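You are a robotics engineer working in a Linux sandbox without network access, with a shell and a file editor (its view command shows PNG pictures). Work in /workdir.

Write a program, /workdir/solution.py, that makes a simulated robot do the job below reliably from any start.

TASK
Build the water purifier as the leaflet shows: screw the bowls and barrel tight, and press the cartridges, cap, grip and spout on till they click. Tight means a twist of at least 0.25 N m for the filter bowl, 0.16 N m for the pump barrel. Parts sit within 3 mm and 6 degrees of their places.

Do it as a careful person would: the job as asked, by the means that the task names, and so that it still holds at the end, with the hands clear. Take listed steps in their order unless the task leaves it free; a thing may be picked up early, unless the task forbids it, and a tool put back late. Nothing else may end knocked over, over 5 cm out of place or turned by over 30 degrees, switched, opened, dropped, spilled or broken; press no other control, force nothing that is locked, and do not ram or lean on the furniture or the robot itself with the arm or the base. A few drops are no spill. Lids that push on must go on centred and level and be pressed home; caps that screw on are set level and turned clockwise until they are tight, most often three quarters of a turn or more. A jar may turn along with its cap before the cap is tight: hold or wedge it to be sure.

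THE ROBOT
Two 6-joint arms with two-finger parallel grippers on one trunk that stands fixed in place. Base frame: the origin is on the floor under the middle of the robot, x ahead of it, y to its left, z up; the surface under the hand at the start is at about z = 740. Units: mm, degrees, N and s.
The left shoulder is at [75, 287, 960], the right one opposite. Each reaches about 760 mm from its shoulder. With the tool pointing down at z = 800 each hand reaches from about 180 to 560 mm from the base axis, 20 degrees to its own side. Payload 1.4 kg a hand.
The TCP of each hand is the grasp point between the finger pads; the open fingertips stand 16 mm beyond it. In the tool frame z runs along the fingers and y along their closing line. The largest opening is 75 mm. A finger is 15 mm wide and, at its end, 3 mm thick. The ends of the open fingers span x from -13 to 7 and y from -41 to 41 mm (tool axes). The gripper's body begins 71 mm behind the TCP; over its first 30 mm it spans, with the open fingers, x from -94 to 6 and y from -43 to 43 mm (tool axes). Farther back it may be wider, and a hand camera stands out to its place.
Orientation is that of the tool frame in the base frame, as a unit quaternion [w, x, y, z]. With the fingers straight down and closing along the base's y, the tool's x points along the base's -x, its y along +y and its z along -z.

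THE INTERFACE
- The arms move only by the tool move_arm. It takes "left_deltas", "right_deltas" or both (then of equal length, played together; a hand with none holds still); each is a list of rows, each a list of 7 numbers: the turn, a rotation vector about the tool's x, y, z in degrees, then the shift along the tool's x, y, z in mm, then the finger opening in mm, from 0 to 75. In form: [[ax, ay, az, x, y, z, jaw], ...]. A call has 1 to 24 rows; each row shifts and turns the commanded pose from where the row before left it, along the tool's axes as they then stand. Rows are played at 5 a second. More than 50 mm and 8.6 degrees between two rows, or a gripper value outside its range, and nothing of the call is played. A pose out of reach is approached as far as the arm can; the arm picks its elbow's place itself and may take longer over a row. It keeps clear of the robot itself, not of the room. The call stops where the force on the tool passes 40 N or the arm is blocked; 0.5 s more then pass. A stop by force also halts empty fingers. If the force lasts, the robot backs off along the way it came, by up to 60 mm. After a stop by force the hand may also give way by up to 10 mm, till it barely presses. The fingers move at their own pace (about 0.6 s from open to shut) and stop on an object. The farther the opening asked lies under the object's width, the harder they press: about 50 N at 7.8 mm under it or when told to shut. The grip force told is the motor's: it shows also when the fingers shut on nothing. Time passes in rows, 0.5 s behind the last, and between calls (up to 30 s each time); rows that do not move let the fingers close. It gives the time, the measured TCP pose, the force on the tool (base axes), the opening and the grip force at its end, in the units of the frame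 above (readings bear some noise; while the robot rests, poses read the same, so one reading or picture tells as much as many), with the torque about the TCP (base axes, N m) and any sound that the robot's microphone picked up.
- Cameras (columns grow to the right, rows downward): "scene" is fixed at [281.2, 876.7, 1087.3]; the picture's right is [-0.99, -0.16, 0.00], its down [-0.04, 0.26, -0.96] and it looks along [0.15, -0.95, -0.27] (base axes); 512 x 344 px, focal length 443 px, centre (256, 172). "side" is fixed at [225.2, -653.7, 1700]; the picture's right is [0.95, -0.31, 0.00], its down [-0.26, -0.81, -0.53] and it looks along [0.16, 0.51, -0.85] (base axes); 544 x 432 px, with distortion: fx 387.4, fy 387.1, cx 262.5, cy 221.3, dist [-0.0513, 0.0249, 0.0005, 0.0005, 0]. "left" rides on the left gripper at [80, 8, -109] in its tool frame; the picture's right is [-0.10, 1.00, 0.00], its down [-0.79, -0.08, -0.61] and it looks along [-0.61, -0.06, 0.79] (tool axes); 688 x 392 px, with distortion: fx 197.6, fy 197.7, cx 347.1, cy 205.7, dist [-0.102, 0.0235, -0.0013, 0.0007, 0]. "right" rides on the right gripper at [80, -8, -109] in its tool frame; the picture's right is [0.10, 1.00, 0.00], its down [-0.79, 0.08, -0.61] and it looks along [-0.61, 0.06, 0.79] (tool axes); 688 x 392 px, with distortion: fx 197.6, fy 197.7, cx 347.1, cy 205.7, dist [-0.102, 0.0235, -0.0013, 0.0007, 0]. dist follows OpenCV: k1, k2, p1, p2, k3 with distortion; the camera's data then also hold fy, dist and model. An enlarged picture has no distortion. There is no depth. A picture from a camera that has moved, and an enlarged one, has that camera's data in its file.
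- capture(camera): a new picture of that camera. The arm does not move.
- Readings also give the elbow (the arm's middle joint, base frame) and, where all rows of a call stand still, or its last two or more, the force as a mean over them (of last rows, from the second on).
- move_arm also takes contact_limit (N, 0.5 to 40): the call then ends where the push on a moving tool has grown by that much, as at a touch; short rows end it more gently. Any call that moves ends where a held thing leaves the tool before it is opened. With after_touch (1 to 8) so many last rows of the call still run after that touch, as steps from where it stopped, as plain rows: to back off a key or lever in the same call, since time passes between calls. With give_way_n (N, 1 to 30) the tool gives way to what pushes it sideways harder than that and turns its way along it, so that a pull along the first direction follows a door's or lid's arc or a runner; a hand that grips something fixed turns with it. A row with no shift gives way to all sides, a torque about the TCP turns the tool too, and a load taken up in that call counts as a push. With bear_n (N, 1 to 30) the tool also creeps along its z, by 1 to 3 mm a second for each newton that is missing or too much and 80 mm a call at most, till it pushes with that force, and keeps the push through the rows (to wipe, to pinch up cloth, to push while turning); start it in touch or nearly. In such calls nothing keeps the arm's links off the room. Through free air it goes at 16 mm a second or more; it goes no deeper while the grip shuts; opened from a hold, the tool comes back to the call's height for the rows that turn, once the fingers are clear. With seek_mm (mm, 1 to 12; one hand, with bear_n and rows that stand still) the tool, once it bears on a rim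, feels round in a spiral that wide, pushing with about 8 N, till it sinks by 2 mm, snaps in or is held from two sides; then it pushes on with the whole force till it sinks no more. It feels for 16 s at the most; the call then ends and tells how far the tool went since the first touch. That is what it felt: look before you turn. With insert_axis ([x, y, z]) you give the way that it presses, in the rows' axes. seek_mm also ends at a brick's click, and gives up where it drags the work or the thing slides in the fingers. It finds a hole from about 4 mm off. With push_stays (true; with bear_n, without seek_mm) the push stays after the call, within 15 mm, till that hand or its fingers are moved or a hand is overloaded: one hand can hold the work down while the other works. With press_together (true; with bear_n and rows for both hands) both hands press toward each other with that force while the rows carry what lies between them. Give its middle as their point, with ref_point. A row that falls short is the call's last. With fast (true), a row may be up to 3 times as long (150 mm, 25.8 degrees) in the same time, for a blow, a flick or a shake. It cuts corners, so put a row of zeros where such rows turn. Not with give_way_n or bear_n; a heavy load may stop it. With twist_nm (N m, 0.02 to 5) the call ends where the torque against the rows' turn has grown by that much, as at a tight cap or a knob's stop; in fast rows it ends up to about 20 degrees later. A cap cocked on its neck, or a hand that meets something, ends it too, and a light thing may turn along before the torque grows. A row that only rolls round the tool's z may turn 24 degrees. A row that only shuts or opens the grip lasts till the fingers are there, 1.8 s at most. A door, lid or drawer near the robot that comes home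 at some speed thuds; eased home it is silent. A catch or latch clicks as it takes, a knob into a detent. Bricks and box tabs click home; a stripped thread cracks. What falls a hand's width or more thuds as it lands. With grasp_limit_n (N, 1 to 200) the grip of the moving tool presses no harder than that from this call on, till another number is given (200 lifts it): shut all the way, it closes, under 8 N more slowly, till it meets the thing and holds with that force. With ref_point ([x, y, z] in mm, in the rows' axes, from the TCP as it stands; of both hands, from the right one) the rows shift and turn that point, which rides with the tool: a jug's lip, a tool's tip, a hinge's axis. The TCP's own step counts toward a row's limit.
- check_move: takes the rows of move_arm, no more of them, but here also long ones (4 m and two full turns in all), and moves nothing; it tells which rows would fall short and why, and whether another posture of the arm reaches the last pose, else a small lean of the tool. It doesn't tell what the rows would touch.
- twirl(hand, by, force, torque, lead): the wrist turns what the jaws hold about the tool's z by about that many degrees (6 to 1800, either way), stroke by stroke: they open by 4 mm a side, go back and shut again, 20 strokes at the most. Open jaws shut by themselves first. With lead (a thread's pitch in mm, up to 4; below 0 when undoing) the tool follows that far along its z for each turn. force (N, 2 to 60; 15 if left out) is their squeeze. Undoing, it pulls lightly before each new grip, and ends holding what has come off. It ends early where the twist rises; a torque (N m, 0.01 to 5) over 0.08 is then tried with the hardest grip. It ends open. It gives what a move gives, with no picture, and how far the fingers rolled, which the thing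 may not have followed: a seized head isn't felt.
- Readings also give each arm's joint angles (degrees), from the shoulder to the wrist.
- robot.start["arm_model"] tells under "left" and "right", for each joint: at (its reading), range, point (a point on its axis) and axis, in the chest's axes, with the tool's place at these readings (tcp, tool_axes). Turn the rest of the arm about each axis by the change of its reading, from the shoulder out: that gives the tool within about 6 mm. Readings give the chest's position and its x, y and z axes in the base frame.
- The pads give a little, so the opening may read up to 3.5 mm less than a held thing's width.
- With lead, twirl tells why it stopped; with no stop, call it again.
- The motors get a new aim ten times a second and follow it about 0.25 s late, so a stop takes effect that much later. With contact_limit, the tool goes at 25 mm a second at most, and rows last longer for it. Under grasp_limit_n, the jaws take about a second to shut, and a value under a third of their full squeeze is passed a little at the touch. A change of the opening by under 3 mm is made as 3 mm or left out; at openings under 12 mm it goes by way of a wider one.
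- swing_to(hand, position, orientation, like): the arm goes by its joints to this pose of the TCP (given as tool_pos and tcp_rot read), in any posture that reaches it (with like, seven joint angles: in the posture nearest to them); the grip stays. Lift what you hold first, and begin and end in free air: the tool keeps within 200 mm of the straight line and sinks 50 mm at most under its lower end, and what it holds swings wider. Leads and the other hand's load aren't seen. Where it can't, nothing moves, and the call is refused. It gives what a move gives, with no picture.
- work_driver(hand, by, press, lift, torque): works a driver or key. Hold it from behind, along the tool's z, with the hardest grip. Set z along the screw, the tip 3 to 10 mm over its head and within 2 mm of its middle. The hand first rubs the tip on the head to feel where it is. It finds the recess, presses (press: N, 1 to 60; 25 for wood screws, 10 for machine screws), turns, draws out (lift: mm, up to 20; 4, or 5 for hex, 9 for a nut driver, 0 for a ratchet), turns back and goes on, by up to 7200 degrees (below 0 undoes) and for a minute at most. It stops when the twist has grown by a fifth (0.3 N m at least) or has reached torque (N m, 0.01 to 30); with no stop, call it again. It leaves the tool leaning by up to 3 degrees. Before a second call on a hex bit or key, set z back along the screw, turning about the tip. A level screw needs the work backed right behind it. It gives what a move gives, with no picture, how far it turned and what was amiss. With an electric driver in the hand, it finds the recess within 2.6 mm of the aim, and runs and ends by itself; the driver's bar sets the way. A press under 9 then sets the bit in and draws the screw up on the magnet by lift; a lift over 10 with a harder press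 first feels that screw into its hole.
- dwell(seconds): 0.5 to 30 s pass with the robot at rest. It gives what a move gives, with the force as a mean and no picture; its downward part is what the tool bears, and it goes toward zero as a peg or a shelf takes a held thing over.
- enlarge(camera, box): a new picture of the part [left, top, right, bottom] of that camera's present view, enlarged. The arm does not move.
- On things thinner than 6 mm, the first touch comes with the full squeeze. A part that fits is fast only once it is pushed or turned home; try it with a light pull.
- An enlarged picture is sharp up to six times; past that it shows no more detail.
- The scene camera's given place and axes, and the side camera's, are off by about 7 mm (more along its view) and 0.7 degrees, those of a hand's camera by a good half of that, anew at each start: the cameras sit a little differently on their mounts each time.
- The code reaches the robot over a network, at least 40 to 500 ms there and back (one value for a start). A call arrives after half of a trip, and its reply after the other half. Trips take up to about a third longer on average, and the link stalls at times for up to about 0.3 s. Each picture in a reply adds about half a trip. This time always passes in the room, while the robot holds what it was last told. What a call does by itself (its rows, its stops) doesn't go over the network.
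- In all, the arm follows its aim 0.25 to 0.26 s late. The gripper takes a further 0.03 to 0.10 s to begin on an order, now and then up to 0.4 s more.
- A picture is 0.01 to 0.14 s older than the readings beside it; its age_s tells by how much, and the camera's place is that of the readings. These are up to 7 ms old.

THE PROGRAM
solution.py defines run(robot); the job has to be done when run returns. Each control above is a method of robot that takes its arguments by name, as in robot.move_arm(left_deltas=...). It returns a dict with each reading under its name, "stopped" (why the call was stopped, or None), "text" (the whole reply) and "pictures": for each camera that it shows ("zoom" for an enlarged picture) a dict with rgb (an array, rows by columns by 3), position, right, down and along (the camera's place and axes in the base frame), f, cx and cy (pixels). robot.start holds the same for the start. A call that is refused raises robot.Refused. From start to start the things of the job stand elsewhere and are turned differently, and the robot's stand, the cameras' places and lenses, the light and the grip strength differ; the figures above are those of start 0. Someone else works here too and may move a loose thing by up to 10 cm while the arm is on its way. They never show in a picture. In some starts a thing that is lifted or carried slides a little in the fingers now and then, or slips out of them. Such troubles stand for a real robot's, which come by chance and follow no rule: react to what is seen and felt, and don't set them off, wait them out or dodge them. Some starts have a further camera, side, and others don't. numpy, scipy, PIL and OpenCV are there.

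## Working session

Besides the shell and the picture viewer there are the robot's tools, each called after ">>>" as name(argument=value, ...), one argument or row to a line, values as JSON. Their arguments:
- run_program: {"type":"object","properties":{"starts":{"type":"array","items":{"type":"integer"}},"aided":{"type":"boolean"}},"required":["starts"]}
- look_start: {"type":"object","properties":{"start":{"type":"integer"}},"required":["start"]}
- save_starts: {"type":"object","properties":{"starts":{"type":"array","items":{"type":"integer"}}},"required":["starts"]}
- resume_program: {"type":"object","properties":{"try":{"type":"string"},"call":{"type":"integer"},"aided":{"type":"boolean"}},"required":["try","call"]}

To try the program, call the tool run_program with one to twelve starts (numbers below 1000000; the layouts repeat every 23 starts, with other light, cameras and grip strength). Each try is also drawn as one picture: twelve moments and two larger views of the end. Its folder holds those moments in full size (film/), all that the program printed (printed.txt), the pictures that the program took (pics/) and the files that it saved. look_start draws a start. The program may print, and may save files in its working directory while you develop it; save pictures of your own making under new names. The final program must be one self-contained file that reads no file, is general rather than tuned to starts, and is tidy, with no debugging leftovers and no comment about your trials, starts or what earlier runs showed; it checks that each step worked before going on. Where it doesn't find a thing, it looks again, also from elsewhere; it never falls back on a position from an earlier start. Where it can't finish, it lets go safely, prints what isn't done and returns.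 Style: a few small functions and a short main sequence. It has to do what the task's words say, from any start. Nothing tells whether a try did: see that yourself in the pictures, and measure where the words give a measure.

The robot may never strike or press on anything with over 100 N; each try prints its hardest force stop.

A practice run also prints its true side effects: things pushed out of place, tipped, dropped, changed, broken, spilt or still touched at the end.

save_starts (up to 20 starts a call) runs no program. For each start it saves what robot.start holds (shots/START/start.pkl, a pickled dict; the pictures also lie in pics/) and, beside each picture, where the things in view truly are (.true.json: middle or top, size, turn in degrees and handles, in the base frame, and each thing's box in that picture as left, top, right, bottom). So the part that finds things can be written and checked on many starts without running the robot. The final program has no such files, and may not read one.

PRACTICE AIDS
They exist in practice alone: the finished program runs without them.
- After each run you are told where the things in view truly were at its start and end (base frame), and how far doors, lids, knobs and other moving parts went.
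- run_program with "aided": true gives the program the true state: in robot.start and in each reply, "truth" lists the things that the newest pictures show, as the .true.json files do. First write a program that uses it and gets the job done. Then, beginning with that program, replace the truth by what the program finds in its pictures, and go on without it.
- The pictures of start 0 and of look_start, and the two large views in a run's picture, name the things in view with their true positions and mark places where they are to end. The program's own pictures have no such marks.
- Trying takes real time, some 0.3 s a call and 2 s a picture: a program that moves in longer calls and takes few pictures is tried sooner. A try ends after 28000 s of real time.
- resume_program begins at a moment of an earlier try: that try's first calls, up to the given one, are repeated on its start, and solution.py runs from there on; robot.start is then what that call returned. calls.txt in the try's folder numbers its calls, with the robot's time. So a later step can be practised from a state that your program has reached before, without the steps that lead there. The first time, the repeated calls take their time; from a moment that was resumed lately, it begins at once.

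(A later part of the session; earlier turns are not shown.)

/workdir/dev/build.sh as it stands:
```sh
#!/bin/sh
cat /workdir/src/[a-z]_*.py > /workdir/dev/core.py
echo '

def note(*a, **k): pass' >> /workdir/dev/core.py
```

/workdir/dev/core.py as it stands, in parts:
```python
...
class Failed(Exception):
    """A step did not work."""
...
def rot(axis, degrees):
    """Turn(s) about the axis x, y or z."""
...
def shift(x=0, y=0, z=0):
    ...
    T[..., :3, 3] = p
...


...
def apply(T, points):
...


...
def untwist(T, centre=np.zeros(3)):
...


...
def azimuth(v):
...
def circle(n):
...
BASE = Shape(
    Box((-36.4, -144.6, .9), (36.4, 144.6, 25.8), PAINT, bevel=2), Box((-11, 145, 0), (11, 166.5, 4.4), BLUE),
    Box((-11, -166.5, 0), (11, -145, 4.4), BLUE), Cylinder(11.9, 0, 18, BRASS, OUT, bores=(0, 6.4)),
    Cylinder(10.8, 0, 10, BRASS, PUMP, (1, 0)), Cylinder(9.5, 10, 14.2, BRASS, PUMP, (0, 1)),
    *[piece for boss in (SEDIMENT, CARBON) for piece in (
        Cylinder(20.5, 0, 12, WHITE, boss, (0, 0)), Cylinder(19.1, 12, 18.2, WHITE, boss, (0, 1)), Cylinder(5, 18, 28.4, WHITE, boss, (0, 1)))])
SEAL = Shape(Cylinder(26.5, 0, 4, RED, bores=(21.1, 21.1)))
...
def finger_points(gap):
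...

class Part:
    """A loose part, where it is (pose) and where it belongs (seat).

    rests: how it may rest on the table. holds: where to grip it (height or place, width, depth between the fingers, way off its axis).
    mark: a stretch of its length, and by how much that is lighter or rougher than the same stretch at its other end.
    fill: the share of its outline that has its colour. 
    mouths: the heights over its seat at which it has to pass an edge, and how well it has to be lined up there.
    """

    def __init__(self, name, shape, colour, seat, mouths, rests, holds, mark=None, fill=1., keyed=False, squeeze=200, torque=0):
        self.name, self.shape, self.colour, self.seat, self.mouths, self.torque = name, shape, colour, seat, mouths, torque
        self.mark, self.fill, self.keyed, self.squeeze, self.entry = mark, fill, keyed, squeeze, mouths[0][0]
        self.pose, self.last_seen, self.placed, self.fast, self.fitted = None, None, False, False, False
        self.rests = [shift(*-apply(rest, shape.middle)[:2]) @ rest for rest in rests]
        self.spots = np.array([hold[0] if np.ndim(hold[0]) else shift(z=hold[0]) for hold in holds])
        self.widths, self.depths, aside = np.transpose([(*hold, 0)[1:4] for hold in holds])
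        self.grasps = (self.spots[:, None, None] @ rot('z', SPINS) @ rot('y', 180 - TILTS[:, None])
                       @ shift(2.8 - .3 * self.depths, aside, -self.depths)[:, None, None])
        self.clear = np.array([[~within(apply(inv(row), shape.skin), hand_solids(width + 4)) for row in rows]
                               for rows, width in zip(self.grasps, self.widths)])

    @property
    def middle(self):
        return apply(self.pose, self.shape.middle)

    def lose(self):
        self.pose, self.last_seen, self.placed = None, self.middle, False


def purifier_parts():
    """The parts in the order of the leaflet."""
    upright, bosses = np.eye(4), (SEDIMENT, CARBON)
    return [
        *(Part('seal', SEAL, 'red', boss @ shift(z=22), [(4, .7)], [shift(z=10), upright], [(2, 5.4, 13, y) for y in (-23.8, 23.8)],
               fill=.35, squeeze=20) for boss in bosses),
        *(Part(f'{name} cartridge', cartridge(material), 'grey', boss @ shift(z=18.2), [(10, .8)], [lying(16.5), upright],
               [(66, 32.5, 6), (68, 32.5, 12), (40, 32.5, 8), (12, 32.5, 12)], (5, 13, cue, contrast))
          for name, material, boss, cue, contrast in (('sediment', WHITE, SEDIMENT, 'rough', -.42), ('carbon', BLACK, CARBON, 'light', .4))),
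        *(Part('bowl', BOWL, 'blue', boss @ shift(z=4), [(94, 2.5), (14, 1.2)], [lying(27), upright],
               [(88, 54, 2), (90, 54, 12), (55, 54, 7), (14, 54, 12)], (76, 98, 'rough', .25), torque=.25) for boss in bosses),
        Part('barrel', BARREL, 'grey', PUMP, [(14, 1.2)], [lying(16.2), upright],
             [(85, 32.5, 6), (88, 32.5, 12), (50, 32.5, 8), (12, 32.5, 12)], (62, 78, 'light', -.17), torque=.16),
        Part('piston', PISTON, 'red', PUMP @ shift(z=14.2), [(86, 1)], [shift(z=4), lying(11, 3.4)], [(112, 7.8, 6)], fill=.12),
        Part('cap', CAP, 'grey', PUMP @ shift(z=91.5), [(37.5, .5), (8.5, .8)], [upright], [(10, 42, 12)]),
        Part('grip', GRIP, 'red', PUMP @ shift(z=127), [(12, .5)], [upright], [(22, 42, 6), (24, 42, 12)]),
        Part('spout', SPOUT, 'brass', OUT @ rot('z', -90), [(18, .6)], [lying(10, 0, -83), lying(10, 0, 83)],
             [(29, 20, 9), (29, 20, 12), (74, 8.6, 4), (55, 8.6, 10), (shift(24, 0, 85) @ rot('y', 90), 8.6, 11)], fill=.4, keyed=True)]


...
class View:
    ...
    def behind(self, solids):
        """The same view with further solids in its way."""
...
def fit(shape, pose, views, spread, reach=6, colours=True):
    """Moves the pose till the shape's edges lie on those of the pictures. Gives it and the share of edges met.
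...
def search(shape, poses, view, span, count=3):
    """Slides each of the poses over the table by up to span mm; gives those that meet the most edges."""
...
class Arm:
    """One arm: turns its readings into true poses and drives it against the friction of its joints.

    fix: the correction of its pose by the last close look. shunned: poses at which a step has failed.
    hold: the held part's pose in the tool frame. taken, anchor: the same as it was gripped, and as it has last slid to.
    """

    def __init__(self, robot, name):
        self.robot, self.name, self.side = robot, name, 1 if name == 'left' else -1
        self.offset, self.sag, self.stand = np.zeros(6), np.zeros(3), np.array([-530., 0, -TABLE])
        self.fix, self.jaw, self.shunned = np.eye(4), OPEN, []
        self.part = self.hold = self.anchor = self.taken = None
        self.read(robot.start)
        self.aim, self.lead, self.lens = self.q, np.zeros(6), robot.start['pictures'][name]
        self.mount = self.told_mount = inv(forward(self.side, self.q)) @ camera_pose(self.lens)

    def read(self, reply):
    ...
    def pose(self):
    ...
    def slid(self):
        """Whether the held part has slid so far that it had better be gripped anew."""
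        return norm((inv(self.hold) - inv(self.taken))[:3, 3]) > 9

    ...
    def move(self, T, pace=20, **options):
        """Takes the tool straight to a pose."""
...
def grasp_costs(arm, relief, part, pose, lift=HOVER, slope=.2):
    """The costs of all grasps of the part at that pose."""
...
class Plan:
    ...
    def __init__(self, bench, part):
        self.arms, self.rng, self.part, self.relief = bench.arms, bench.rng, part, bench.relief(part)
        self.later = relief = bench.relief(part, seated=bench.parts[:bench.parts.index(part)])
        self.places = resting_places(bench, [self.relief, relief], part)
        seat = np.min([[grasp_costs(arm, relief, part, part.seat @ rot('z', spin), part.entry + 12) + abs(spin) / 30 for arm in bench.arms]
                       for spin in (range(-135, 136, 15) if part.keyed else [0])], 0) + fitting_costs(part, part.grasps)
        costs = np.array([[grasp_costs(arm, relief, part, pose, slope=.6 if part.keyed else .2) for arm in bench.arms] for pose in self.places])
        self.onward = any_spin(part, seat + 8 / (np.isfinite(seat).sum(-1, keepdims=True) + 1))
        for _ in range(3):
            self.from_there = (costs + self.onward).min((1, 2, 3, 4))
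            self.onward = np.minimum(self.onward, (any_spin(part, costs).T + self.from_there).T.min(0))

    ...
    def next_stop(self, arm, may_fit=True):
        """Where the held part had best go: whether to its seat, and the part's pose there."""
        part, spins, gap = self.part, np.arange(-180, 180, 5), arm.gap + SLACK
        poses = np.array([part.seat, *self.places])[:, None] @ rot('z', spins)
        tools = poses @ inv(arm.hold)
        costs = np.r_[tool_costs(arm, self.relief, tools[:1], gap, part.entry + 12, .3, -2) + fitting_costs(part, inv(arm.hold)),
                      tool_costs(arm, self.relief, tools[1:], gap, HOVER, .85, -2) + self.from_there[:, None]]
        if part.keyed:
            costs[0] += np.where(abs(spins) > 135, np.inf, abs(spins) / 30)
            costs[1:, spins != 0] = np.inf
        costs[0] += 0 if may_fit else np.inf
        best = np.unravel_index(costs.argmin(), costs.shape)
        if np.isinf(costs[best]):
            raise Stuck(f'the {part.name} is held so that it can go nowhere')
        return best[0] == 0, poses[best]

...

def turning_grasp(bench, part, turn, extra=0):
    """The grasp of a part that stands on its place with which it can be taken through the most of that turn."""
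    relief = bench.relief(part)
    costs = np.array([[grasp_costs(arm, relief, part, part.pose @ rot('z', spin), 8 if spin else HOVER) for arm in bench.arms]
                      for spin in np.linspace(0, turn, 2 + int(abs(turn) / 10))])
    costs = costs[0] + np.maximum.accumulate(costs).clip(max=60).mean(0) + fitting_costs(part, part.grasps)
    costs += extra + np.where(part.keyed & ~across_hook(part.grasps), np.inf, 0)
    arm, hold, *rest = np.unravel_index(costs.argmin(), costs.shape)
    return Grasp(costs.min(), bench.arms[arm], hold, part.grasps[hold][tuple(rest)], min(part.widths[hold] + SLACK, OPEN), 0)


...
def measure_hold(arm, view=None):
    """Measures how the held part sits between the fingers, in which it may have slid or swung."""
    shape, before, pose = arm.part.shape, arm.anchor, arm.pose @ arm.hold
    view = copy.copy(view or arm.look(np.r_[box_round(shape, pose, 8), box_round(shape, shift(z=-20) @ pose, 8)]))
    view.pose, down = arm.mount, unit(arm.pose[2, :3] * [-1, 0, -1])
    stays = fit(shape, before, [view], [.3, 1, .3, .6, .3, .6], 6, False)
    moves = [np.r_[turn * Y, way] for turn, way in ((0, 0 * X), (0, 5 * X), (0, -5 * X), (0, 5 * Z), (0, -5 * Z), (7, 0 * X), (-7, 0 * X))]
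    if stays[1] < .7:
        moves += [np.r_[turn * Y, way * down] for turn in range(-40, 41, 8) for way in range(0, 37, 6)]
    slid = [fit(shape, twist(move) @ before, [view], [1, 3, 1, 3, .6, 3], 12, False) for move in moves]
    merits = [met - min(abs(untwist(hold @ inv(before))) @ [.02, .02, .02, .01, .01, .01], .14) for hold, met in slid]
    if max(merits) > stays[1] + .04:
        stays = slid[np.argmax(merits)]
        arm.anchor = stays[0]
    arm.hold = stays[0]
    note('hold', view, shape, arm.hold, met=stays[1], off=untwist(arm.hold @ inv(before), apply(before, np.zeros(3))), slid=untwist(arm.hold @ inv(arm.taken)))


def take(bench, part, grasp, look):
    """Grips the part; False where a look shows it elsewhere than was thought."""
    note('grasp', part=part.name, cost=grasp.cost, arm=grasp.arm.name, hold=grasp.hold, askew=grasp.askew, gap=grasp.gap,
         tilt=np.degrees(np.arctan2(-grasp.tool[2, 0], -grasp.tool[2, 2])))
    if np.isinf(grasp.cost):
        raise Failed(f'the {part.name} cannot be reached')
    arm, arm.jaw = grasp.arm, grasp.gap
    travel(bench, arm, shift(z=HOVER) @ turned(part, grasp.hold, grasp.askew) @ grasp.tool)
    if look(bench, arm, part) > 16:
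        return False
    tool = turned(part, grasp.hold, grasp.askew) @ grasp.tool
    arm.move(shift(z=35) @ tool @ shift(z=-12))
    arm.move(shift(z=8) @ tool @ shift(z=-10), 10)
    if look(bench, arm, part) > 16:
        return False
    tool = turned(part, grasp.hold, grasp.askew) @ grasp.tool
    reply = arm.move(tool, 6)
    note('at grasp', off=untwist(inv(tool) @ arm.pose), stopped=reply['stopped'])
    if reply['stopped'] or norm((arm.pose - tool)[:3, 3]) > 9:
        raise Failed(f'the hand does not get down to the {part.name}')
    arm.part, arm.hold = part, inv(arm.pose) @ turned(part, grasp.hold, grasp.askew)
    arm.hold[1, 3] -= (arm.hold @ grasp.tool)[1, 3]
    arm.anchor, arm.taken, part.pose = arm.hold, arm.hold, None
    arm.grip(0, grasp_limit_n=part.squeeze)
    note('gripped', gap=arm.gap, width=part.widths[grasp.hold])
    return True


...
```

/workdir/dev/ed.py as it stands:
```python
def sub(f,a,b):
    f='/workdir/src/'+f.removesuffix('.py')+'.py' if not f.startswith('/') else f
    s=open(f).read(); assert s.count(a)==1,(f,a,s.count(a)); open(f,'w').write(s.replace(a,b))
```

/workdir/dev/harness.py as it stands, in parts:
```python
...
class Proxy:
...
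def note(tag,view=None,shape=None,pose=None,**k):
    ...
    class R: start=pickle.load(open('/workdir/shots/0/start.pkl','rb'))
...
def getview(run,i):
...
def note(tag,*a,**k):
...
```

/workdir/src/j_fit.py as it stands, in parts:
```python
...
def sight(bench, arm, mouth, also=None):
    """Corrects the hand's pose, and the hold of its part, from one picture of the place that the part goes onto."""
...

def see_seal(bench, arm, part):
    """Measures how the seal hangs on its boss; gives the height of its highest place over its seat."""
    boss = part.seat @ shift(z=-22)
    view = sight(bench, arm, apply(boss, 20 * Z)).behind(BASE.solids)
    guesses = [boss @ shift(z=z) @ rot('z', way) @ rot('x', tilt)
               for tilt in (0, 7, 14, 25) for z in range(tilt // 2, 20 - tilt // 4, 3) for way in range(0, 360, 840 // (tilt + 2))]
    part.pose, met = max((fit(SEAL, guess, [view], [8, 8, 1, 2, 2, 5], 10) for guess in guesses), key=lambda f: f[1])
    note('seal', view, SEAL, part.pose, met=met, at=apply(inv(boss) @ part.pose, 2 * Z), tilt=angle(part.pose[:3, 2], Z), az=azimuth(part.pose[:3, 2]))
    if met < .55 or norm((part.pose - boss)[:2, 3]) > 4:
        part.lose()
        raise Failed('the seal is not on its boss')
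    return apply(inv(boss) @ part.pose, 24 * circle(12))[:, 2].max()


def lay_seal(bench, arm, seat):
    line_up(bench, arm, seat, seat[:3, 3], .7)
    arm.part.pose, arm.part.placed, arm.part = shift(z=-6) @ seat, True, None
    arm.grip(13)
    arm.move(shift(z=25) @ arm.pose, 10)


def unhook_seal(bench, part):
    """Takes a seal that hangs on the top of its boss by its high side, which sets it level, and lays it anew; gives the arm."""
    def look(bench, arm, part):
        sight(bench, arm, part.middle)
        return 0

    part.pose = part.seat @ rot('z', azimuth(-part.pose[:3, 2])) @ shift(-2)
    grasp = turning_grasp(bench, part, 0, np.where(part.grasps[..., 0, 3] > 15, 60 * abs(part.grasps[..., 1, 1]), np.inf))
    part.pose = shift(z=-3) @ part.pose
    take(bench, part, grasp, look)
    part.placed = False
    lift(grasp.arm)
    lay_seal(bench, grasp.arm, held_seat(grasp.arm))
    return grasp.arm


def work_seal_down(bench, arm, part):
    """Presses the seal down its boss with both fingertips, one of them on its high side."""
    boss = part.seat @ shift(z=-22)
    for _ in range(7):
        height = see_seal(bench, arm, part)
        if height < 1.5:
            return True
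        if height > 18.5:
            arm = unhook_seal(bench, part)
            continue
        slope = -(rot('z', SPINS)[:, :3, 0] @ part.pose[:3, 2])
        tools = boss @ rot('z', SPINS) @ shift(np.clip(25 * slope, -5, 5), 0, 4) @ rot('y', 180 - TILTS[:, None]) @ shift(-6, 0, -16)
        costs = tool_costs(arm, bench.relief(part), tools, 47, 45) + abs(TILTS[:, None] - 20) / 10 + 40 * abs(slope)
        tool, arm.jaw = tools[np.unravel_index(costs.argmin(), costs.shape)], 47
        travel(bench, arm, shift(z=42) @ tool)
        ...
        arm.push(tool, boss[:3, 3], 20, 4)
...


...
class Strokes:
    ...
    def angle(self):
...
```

View /workdir/tmp/m1.png

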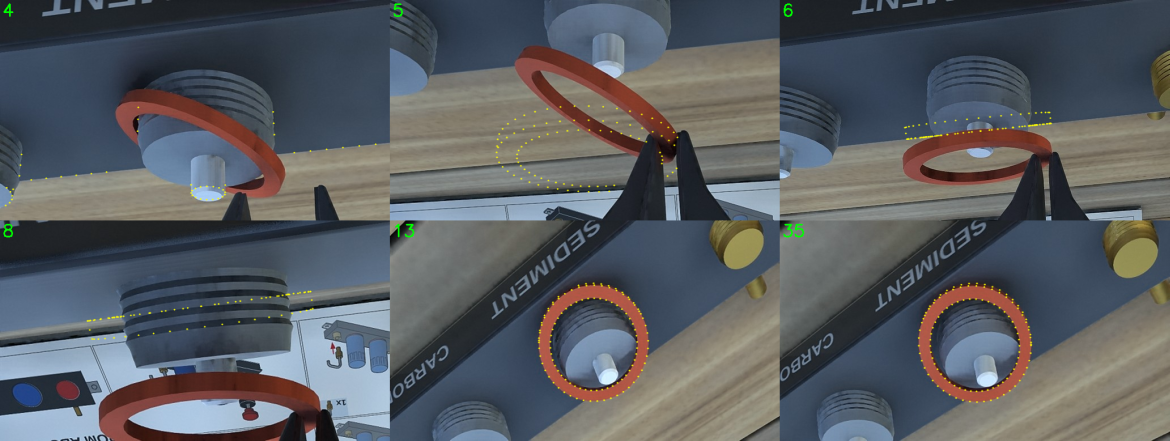

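```bash
cd /workdir; cat > tmp/e1.py <<'E'
import sys; sys.path.insert(0,'/workdir/dev')
from ed import sub
sub('h_plan',"costs += extra + np.where","costs += np.where")
sub('h_plan',"def turning_grasp(bench, part, turn, extra=0):","def turning_grasp(bench, part, turn):")
s=open('/workdir/src/j_fit.py').read();a=s.index('def unhook_seal');b=s.index('def work_seal_down');s=s[:a]+s[b:]
a=s.index('def see_seal');b=s.index('def lay_seal')
s=s[:a]+'''def see_seal(bench, arm, part):
    """Measures how the seal hangs on its boss; gives the height of its highest place over its seat."""
    boss = part.seat @ shift(z=-22)
    view = sight(bench, arm, apply(boss, 20 * Z)).behind(BASE.solids)
    hangs = [(0, z, tilt) for tilt in (0, 7, 14) for z in range(tilt // 2, 19, 3)] + [(1, 11, 24), (4, 11, 27), (7, 12, 30), (12, 13, 33)]
    guesses = [boss @ rot('z', way) @ shift(0, -aside, z) @ rot('x', tilt)
               for aside, z, tilt in hangs for way in range(0, 360, 840 // (tilt + 2))]
    part.pose, met = max((fit(SEAL, guess, [view], [8, 8, 1, 2, 2, 5], 10) for guess in guesses), key=lambda f: f[1])
    note('seal', view, SEAL, part.pose, met=met, at=apply(inv(boss) @ part.pose, 2 * Z), tilt=angle(part.pose[:3, 2], Z), az=azimuth(part.pose[:3, 2]))
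    if met < .55:
        part.lose()
        raise Failed('the seal is not on its boss')
    return apply(inv(boss) @ part.pose, 24 * circle(12))[:, 2].max()


'''+s[b:]
open('/workdir/src/j_fit.py','w').write(s)
sub('j_fit',"""            arm = unhook_seal(bench, part)
            continue
""","""            part.placed = False
            raise Failed('the seal has hooked on the top of its boss')
""")
sub('c_parts',"""[shift(z=10), upright], [(2, 5.4, 13, y) for y in (-23.8, 23.8)],
               fill=.35, squeeze=20) for boss in bosses),""","""[shift(z=10), upright],
               [Hold(2, 5.4, depth, aside, 20) for depth in (13, 16) for aside in (-23.8, 23.8)] + [Hold(2, 53, 14.5, squeeze=5, fits=False)],
               fill=.35) for boss in bosses),""")
sub('c_parts',"""class Part:
""",'''Hold = collections.namedtuple('Hold', 'spot width depth aside squeeze fits', defaults=(0, 200, True))
Hold.__doc__ = """Where to grip a part: height or place, width, depth between the fingers, way off its axis, force, and whether for fitting."""


class Part:
''')
sub('c_parts'," holds: where to grip it (height or place, width, depth between the fingers, way off its axis).","")
sub('c_parts',"keyed=False, squeeze=200, torque=0):","keyed=False, torque=0):")
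sub('c_parts',"self.mark, self.fill, self.keyed, self.squeeze, self.entry = mark, fill, keyed, squeeze, mouths[0][0]","self.mark, self.fill, self.keyed, self.entry, self.holds = mark, fill, keyed, mouths[0][0], [Hold(*hold) for hold in holds]")
sub('c_parts',"""        self.spots = np.array([hold[0] if np.ndim(hold[0]) else shift(z=hold[0]) for hold in holds])
        self.widths, self.depths, aside = np.transpose([(*hold, 0)[1:4] for hold in holds])
""","""        self.spots = np.array([hold.spot if np.ndim(hold.spot) else shift(z=hold.spot) for hold in self.holds])
        self.widths, self.depths, aside = np.transpose([hold[1:4] for hold in self.holds])
""")
sub('h_plan',"""        costs = np.array([[grasp_costs(arm, relief, part, pose, slope""","""        seat[:, [not hold.fits for hold in part.holds]] = np.inf
        costs = np.array([[grasp_costs(arm, relief, part, pose, slope""")
sub('i_hands',"grasp_limit_n=part.squeeze","grasp_limit_n=part.holds[grasp.hold].squeeze")
sub('i_hands',"arm.anchor, arm.taken, part.pose = arm.hold, arm.hold, None","arm.anchor, arm.grasp, part.pose = arm.hold, grasp, None")
sub('d_arm',"self.part = self.hold = self.anchor = self.taken = None","self.part = self.grasp = self.hold = self.anchor = None")
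sub('d_arm',"(inv(self.hold) - inv(self.taken))[:3, 3]) > 9","(inv(self.hold) - self.grasp.tool)[:3, 3]) > 10")
sub('d_arm',"taken, anchor: the same as it was gripped, and as it has last slid to.","anchor: the same as it was gripped or has last slid to.")
sub('h_plan',"costs[0] += 0 if may_fit else np.inf","costs[0] += 0 if may_fit and part.holds[arm.grasp.hold].fits else np.inf")
sub('i_hands',"slid=untwist(arm.hold @ inv(arm.taken))","slid=untwist(arm.hold @ arm.grasp.tool)")
sub('i_hands',"""    reply = arm.move(tool, 6)
""","""    reply = arm.move(shift(z=-4 * (apply(tool, finger_points(grasp.gap))[:, 2].min() < 1)) @ tool, 6)
""")
sub('i_hands',"[1, 3, 1, 3, .6, 3], 12, False) for move","[1, 3, 1, 3, .6, 3], 12, arm.part.colour != 'grey') for move")
sub('i_hands',"[.3, 1, .3, .6, .3, .6], 6, False)","[.3, 1, .3, .6, .3, .6], 6, arm.part.colour != 'grey')")
E
python3 tmp/e1.py; sh dev/build.sh; cd dev; cat > t2.py <<'E'
from harness import *
import glob,re,sys
parts={p.name:p for p in purifier_parts()};R=collections.defaultdict(list)
for f in sorted(glob.glob(f'/workdir/runs/044_start27/log.txt')):
    run=f.split('/')[-2]
    for l in open(f):
        if m:=re.search('grasp part=(.*) cost',l): name=m[1]
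        if m:=re.search(r'hold #(\d+)',l):
            v,h=getview(run,m[1]);(a,ma),(b,mb)=[fit(parts[name].shape,h,[v],[.3,1,.3,.6,.3,.6],6,c) for c in (False,True)]
            R[name].append([ma,mb,norm((a-b)[:3,3])])
for k,v in R.items(): print(k,len(v),np.mean(v,0),np.min(v,0),np.max(v,0)[2].round(1))
E
python3 t2.py; grep -B6 -A8 "slipped" ../runs/044_start27/log.txt | cut -c1-130
```

```text
barrel 15 [0.72 0.73 0.01] [0.66 0.66 0.  ] 0.0
seal 9 [0.87 0.86 0.01] [0.84 0.83 0.  ] 0.0
sediment cartridge 8 [0.67 0.42 0.23] [0.56 0.26 0.  ] 1.2
carbon cartridge 10 [0.71 0.66 0.14] [0.56 0.55 0.  ] 0.5
bowl 20 [0.73 0.58 0.16] [0.61 0.52 0.01] 0.4
piston 4 [0.83 0.8  0.08] [0.81 0.78 0.  ] 0.2
cap 9 [0.88 0.63 0.13] [0.86 0.58 0.05] 0.2
grip 6 [0.55 0.48 0.02] [0.52 0.41 0.01] 0.0
spout 13 [0.66 0.59 0.06] [0.48 0.34 0.01] 0.3
603 1065s grasp part=bowl cost=15.70 arm=right hold=0 askew=0 gap=68 tilt=135.00
606 1075s look_again #132 score=0.54 mark=1.38 off=[-0.0 -0.0 -0.5 -1.2 -5.8 -0.9]
609 1078s look_again #133 score=0.78 mark=1.27 off=[-0.3 -0.2 -0.4 -2.5 0.0 -0.1]
610 1081s at grasp off=[-0.3 -0.5 0.0 -2.1 1.8 0.7] stopped=None
611 1082s gripped gap=52.50 width=54
612 1084s ! stopped=stopped in row 6 (right hand): the held thing left the tool; the commanded pose is now the measured one sound=
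612 1084s RETRY why=the bowl slipped out of the fingers
618 1088s grasp part=bowl cost=17.08 arm=right hold=3 askew=0 gap=68 tilt=135.00
620 1097s look_again #134 score=0.82 mark=1.42 off=[0.2 0.1 -0.1 1.2 1.3 0.0]
623 1100s look_again #135 score=0.82 mark=2.12 off=[-0.2 -0.1 -0.1 -0.1 -2.3 0.3]
624 1102s at grasp off=[0.2 0.0 -0.2 1.4 -0.2 -0.7] stopped=None
625 1103s gripped gap=52.50 width=54
627 1105s hold #136 met=0.84 off=[0.1 0.1 0.1 -0.5 0.5 -0.0] slid=[0.1 0.1 0.1 -0.5 0.5 -0.0]
629 1108s hold #137 met=0.76 off=[0.1 -0.1 0.1 -0.6 0.6 0.3] slid=[0.1 -0.1 0.1 -0.6 0.6 0.3]
631 1112s push F=0 left=9.33 at=[-0.1 -0.2 -0.3 0.5 -1.1] read=[-1.2 -0.1 1.2]
```

```bash
cd /workdir; ls; ls src dev; wc -l src/*.py; cat solution.py; cat dev/harness.py
```

```text
dev
pics
runs
shots
solution.py
src
start0
tmp
dev:
__pycache__
basefit.py
build.sh
core.py
dbg.py
devsol.sh
dry.py
ed.py
final.py
fit.py
geo.py
geofit.py
harness.py
kin.py
kinfit.py
kinfit2.py
lg.sh
mont.py
pics.py
sm.py
t1.py
t2.py
t_id.py
t_id2.py
t_id3.py
t_id4.py
t_plan.py
t_stroke.py
util.py
vis.py

src:
a_head.py
b_shapes.py
c_parts.py
c_view.py
d_arm.py
e_calib.py
f_bench.py
g_find.py
h_plan.py
i_hands.py
j_fit.py
k_main.py
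   83 src/a_head.py
  176 src/b_shapes.py
   69 src/c_parts.py
  117 src/c_view.py
  206 src/d_arm.py
  106 src/e_calib.py
  107 src/f_bench.py
  122 src/g_find.py
  166 src/h_plan.py
  146 src/i_hands.py
  225 src/j_fit.py
  121 src/k_main.py
 1644 total
import sys; sys.path.insert(0,'/workdir/dev')
from harness import *
def f(robot):
    B=wake(robot,'044_start25/ready',156,1,0,26);arm=B.arms[1];part=arm.part
    for p in B.parts[4:]:
        if p.name in('bowl','grip') and p.middle[0]>50: p.pose=shift(*(((338,-176) if p.name=='bowl' else (455,36))+arm.stand[:2]))@p.rests[0]
    part.pose,part.placed,arm.part=part.seat,True,None
    arm.grip(13);arm.move(shift(z=25)@arm.pose,10)
    persist(install,B,part)
    part=B.parts[1];plan=Plan(B,part);arm=pick_up(B,plan);free_hands(B);note('down');part.pose is None or part.lose()
    persist(install,B,part)
run=guarded(f)
"""dev only: logging, checkpoints"""
from dbg import *
import core,os,traceback
class Proxy:
    def __init__(s,robot,n=0): s.__dict__.update(r=robot,n=n,t=0,last=None,start=robot.start,Refused=robot.Refused,trace=[],verbose=False,truth={})
    def __getattr__(s,k):
        f=getattr(s.r,k)
        def g(**kw):
            s.n+=1;s.last=r=f(**kw);s.t=r.get('time_s',s.t)
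            if k!='enlarge':
                x=r['text'];snd=[l for l in x.split('\n') if l.strip() and not l.startswith(('left','right','time_s','chest','stops so far'))]
                if s.verbose: note('TEXT',x=repr(x),keys=list(r))
                if r['stopped'] or snd: note('!',stopped=r['stopped'],sound=snd)
            if r.get('truth'): s.truth={**s.truth,**{(t['name'],i):t for n in {t['name'] for t in r['truth']} for i,t in enumerate(x for x in r['truth'] if x['name']==n)}}
            return r
        return g
P=[None];NP=[0]
def fmt(v):
    if isinstance(v,(float,np.floating)): return '%.2f'%v
    if isinstance(v,np.ndarray): return '['+' '.join('%.1f'%x for x in v.ravel())+']'
    return str(v)
def note(tag,view=None,shape=None,pose=None,**k):
    pic=''
    if view is not None:
        NP[0]+=1;pic=' #%d'%NP[0];os.makedirs('n',exist_ok=True)
        px=np.zeros((0,2))
        if shape is not None: E=shape.edges(pose,view.pose[:3,3]);px=view.project(E[view.sees(E[:,:3]),:3])
        pickle.dump((tag,cv2.imencode('.jpg',view.rgb,[1,90])[1],view.f,view.centre,view.pose,np.float32(view.screens),pose,np.float32(px)),open('n/%d.pkl'%NP[0],'wb'))
    with open('log.txt','a') as f: f.write('%d %.0fs %s%s %s\n'%(P[0].n,P[0].t,tag,pic,' '.join(a+'='+fmt(b) for a,b in k.items())))
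core.note=note
def start(robot):
    P[0]=Proxy(robot);return Bench(P[0])
def save(B,name):
    st=dict(n=P[0].n,arms=[{k:(B.parts.index(v) if k=='part' and v else v) for k,v in a.__dict__.items() if k not in('robot','lens')} for a in B.arms],
        parts=[(p.pose,p.fitted) for p in B.parts],more=[(p.placed,p.fast,p.last_seen) for p in B.parts],fixtures=[([k for k,v in vars(core).items() if v is s][0],p) for s,p in B.fixtures])
    pickle.dump(st,open(name+'.ck','wb'));note('checkpoint '+name)
def load(robot,path):
    st=pickle.load(open('/workdir/runs/'+path+'.ck','rb'))
    class R: start=pickle.load(open('/workdir/shots/0/start.pkl','rb'))
    B=Bench(R);P[0]=Proxy(robot or type('R',(),dict(start=None,Refused=None)),st['n'])
    for a,d in zip(B.arms,st['arms']):
        a.__dict__.update(d);a.robot=P[0]
        if a.part is not None: a.part=B.parts[a.part]
    for p,(pose,f) in zip(B.parts,st['parts']): p.pose,p.fitted=pose,f
    for p,m in zip(B.parts,st.get('more',[])): p.placed,p.fast,p.last_seen=m
    B.fixtures=[(getattr(core,k),p) for k,p in st['fixtures']]
    return B
def snap(tag,cam='side'):
    note(tag);P[0].capture(camera=cam)
def guarded(f):
    def run(robot):
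        try: f(robot)
        except Exception: note('EXC '+traceback.format_exc()[-700:]);print('EXC',traceback.format_exc()[-200:])
    return run
def getview(run,i):
    tag,rgb,f,c,pose,screens,p,*px=pickle.load(open(f'/workdir/runs/{run}/n/{i}.pkl','rb'))
    v=View(dict(rgb=rgb if rgb.ndim==3 else cv2.imdecode(rgb,1),f=f,cx=c[0]+.5,cy=c[1]+.5),pose,screens);v.px=px[0] if px else []
    return v,p

def held_seat(B,arm):
    p=arm.part;return p.seat@rot('z',azimuth((inv(p.seat)@arm.pose@arm.hold)[:3,0])*(not p.keyed))

def tell(name):
    for k,t in P[0].truth.items():
        if name in k[0]: note('TRUTH',**{a:b for a,b in t.items() if a!='box'})

NOW=[None]
_note=note
def note(tag,*a,**k):
    if tag=='way' and k['room']>=15: return
    _note(tag,*a,**k)
    if tag in('entered','placed','swivel') and NOW[0] and P[0].truth:
        T=P[0].truth
        for key,t in T.items():
            if key[0].endswith(NOW[0]) or NOW[0] in('cap','grip') and 'piston' in key[0]: _note('  true',n=key[0],c=t['centre'],yaw=t['yaw'],tilt=t['tilt'],z=t['foot_top_z'])
core.note=note
_persist=core.persist
def persist(step,B,p):
    NOW[0]=p.name
    if step.__name__=='install': note('=== '+p.name)
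    _persist(step,B,p)
    if step.__name__=='install': save(B,'done%d'%B.parts.index(p))
core.persist=persist
_ready=core.get_ready
def get_ready(B): _ready(B);save(B,'ready')
core.get_ready=get_ready
def whole(robot):
    P[0]=Proxy(robot);core.run(P[0]);note('END')
def wake(robot,ck,n,side=None,part=None,pic=None):
    B=load(robot,ck);P[0].n=n
    for a in B.arms: a.read(robot.start);a.aim=a.q;a.lead=np.zeros(6);a.jaw=a.gap
    if pic:
        a=B.arms[side];a.part=B.parts[part];a.part.pose=None;a.hold=a.anchor=a.taken=getview(ck.split('/')[0],pic)[1];a.jaw=0
    return B
```

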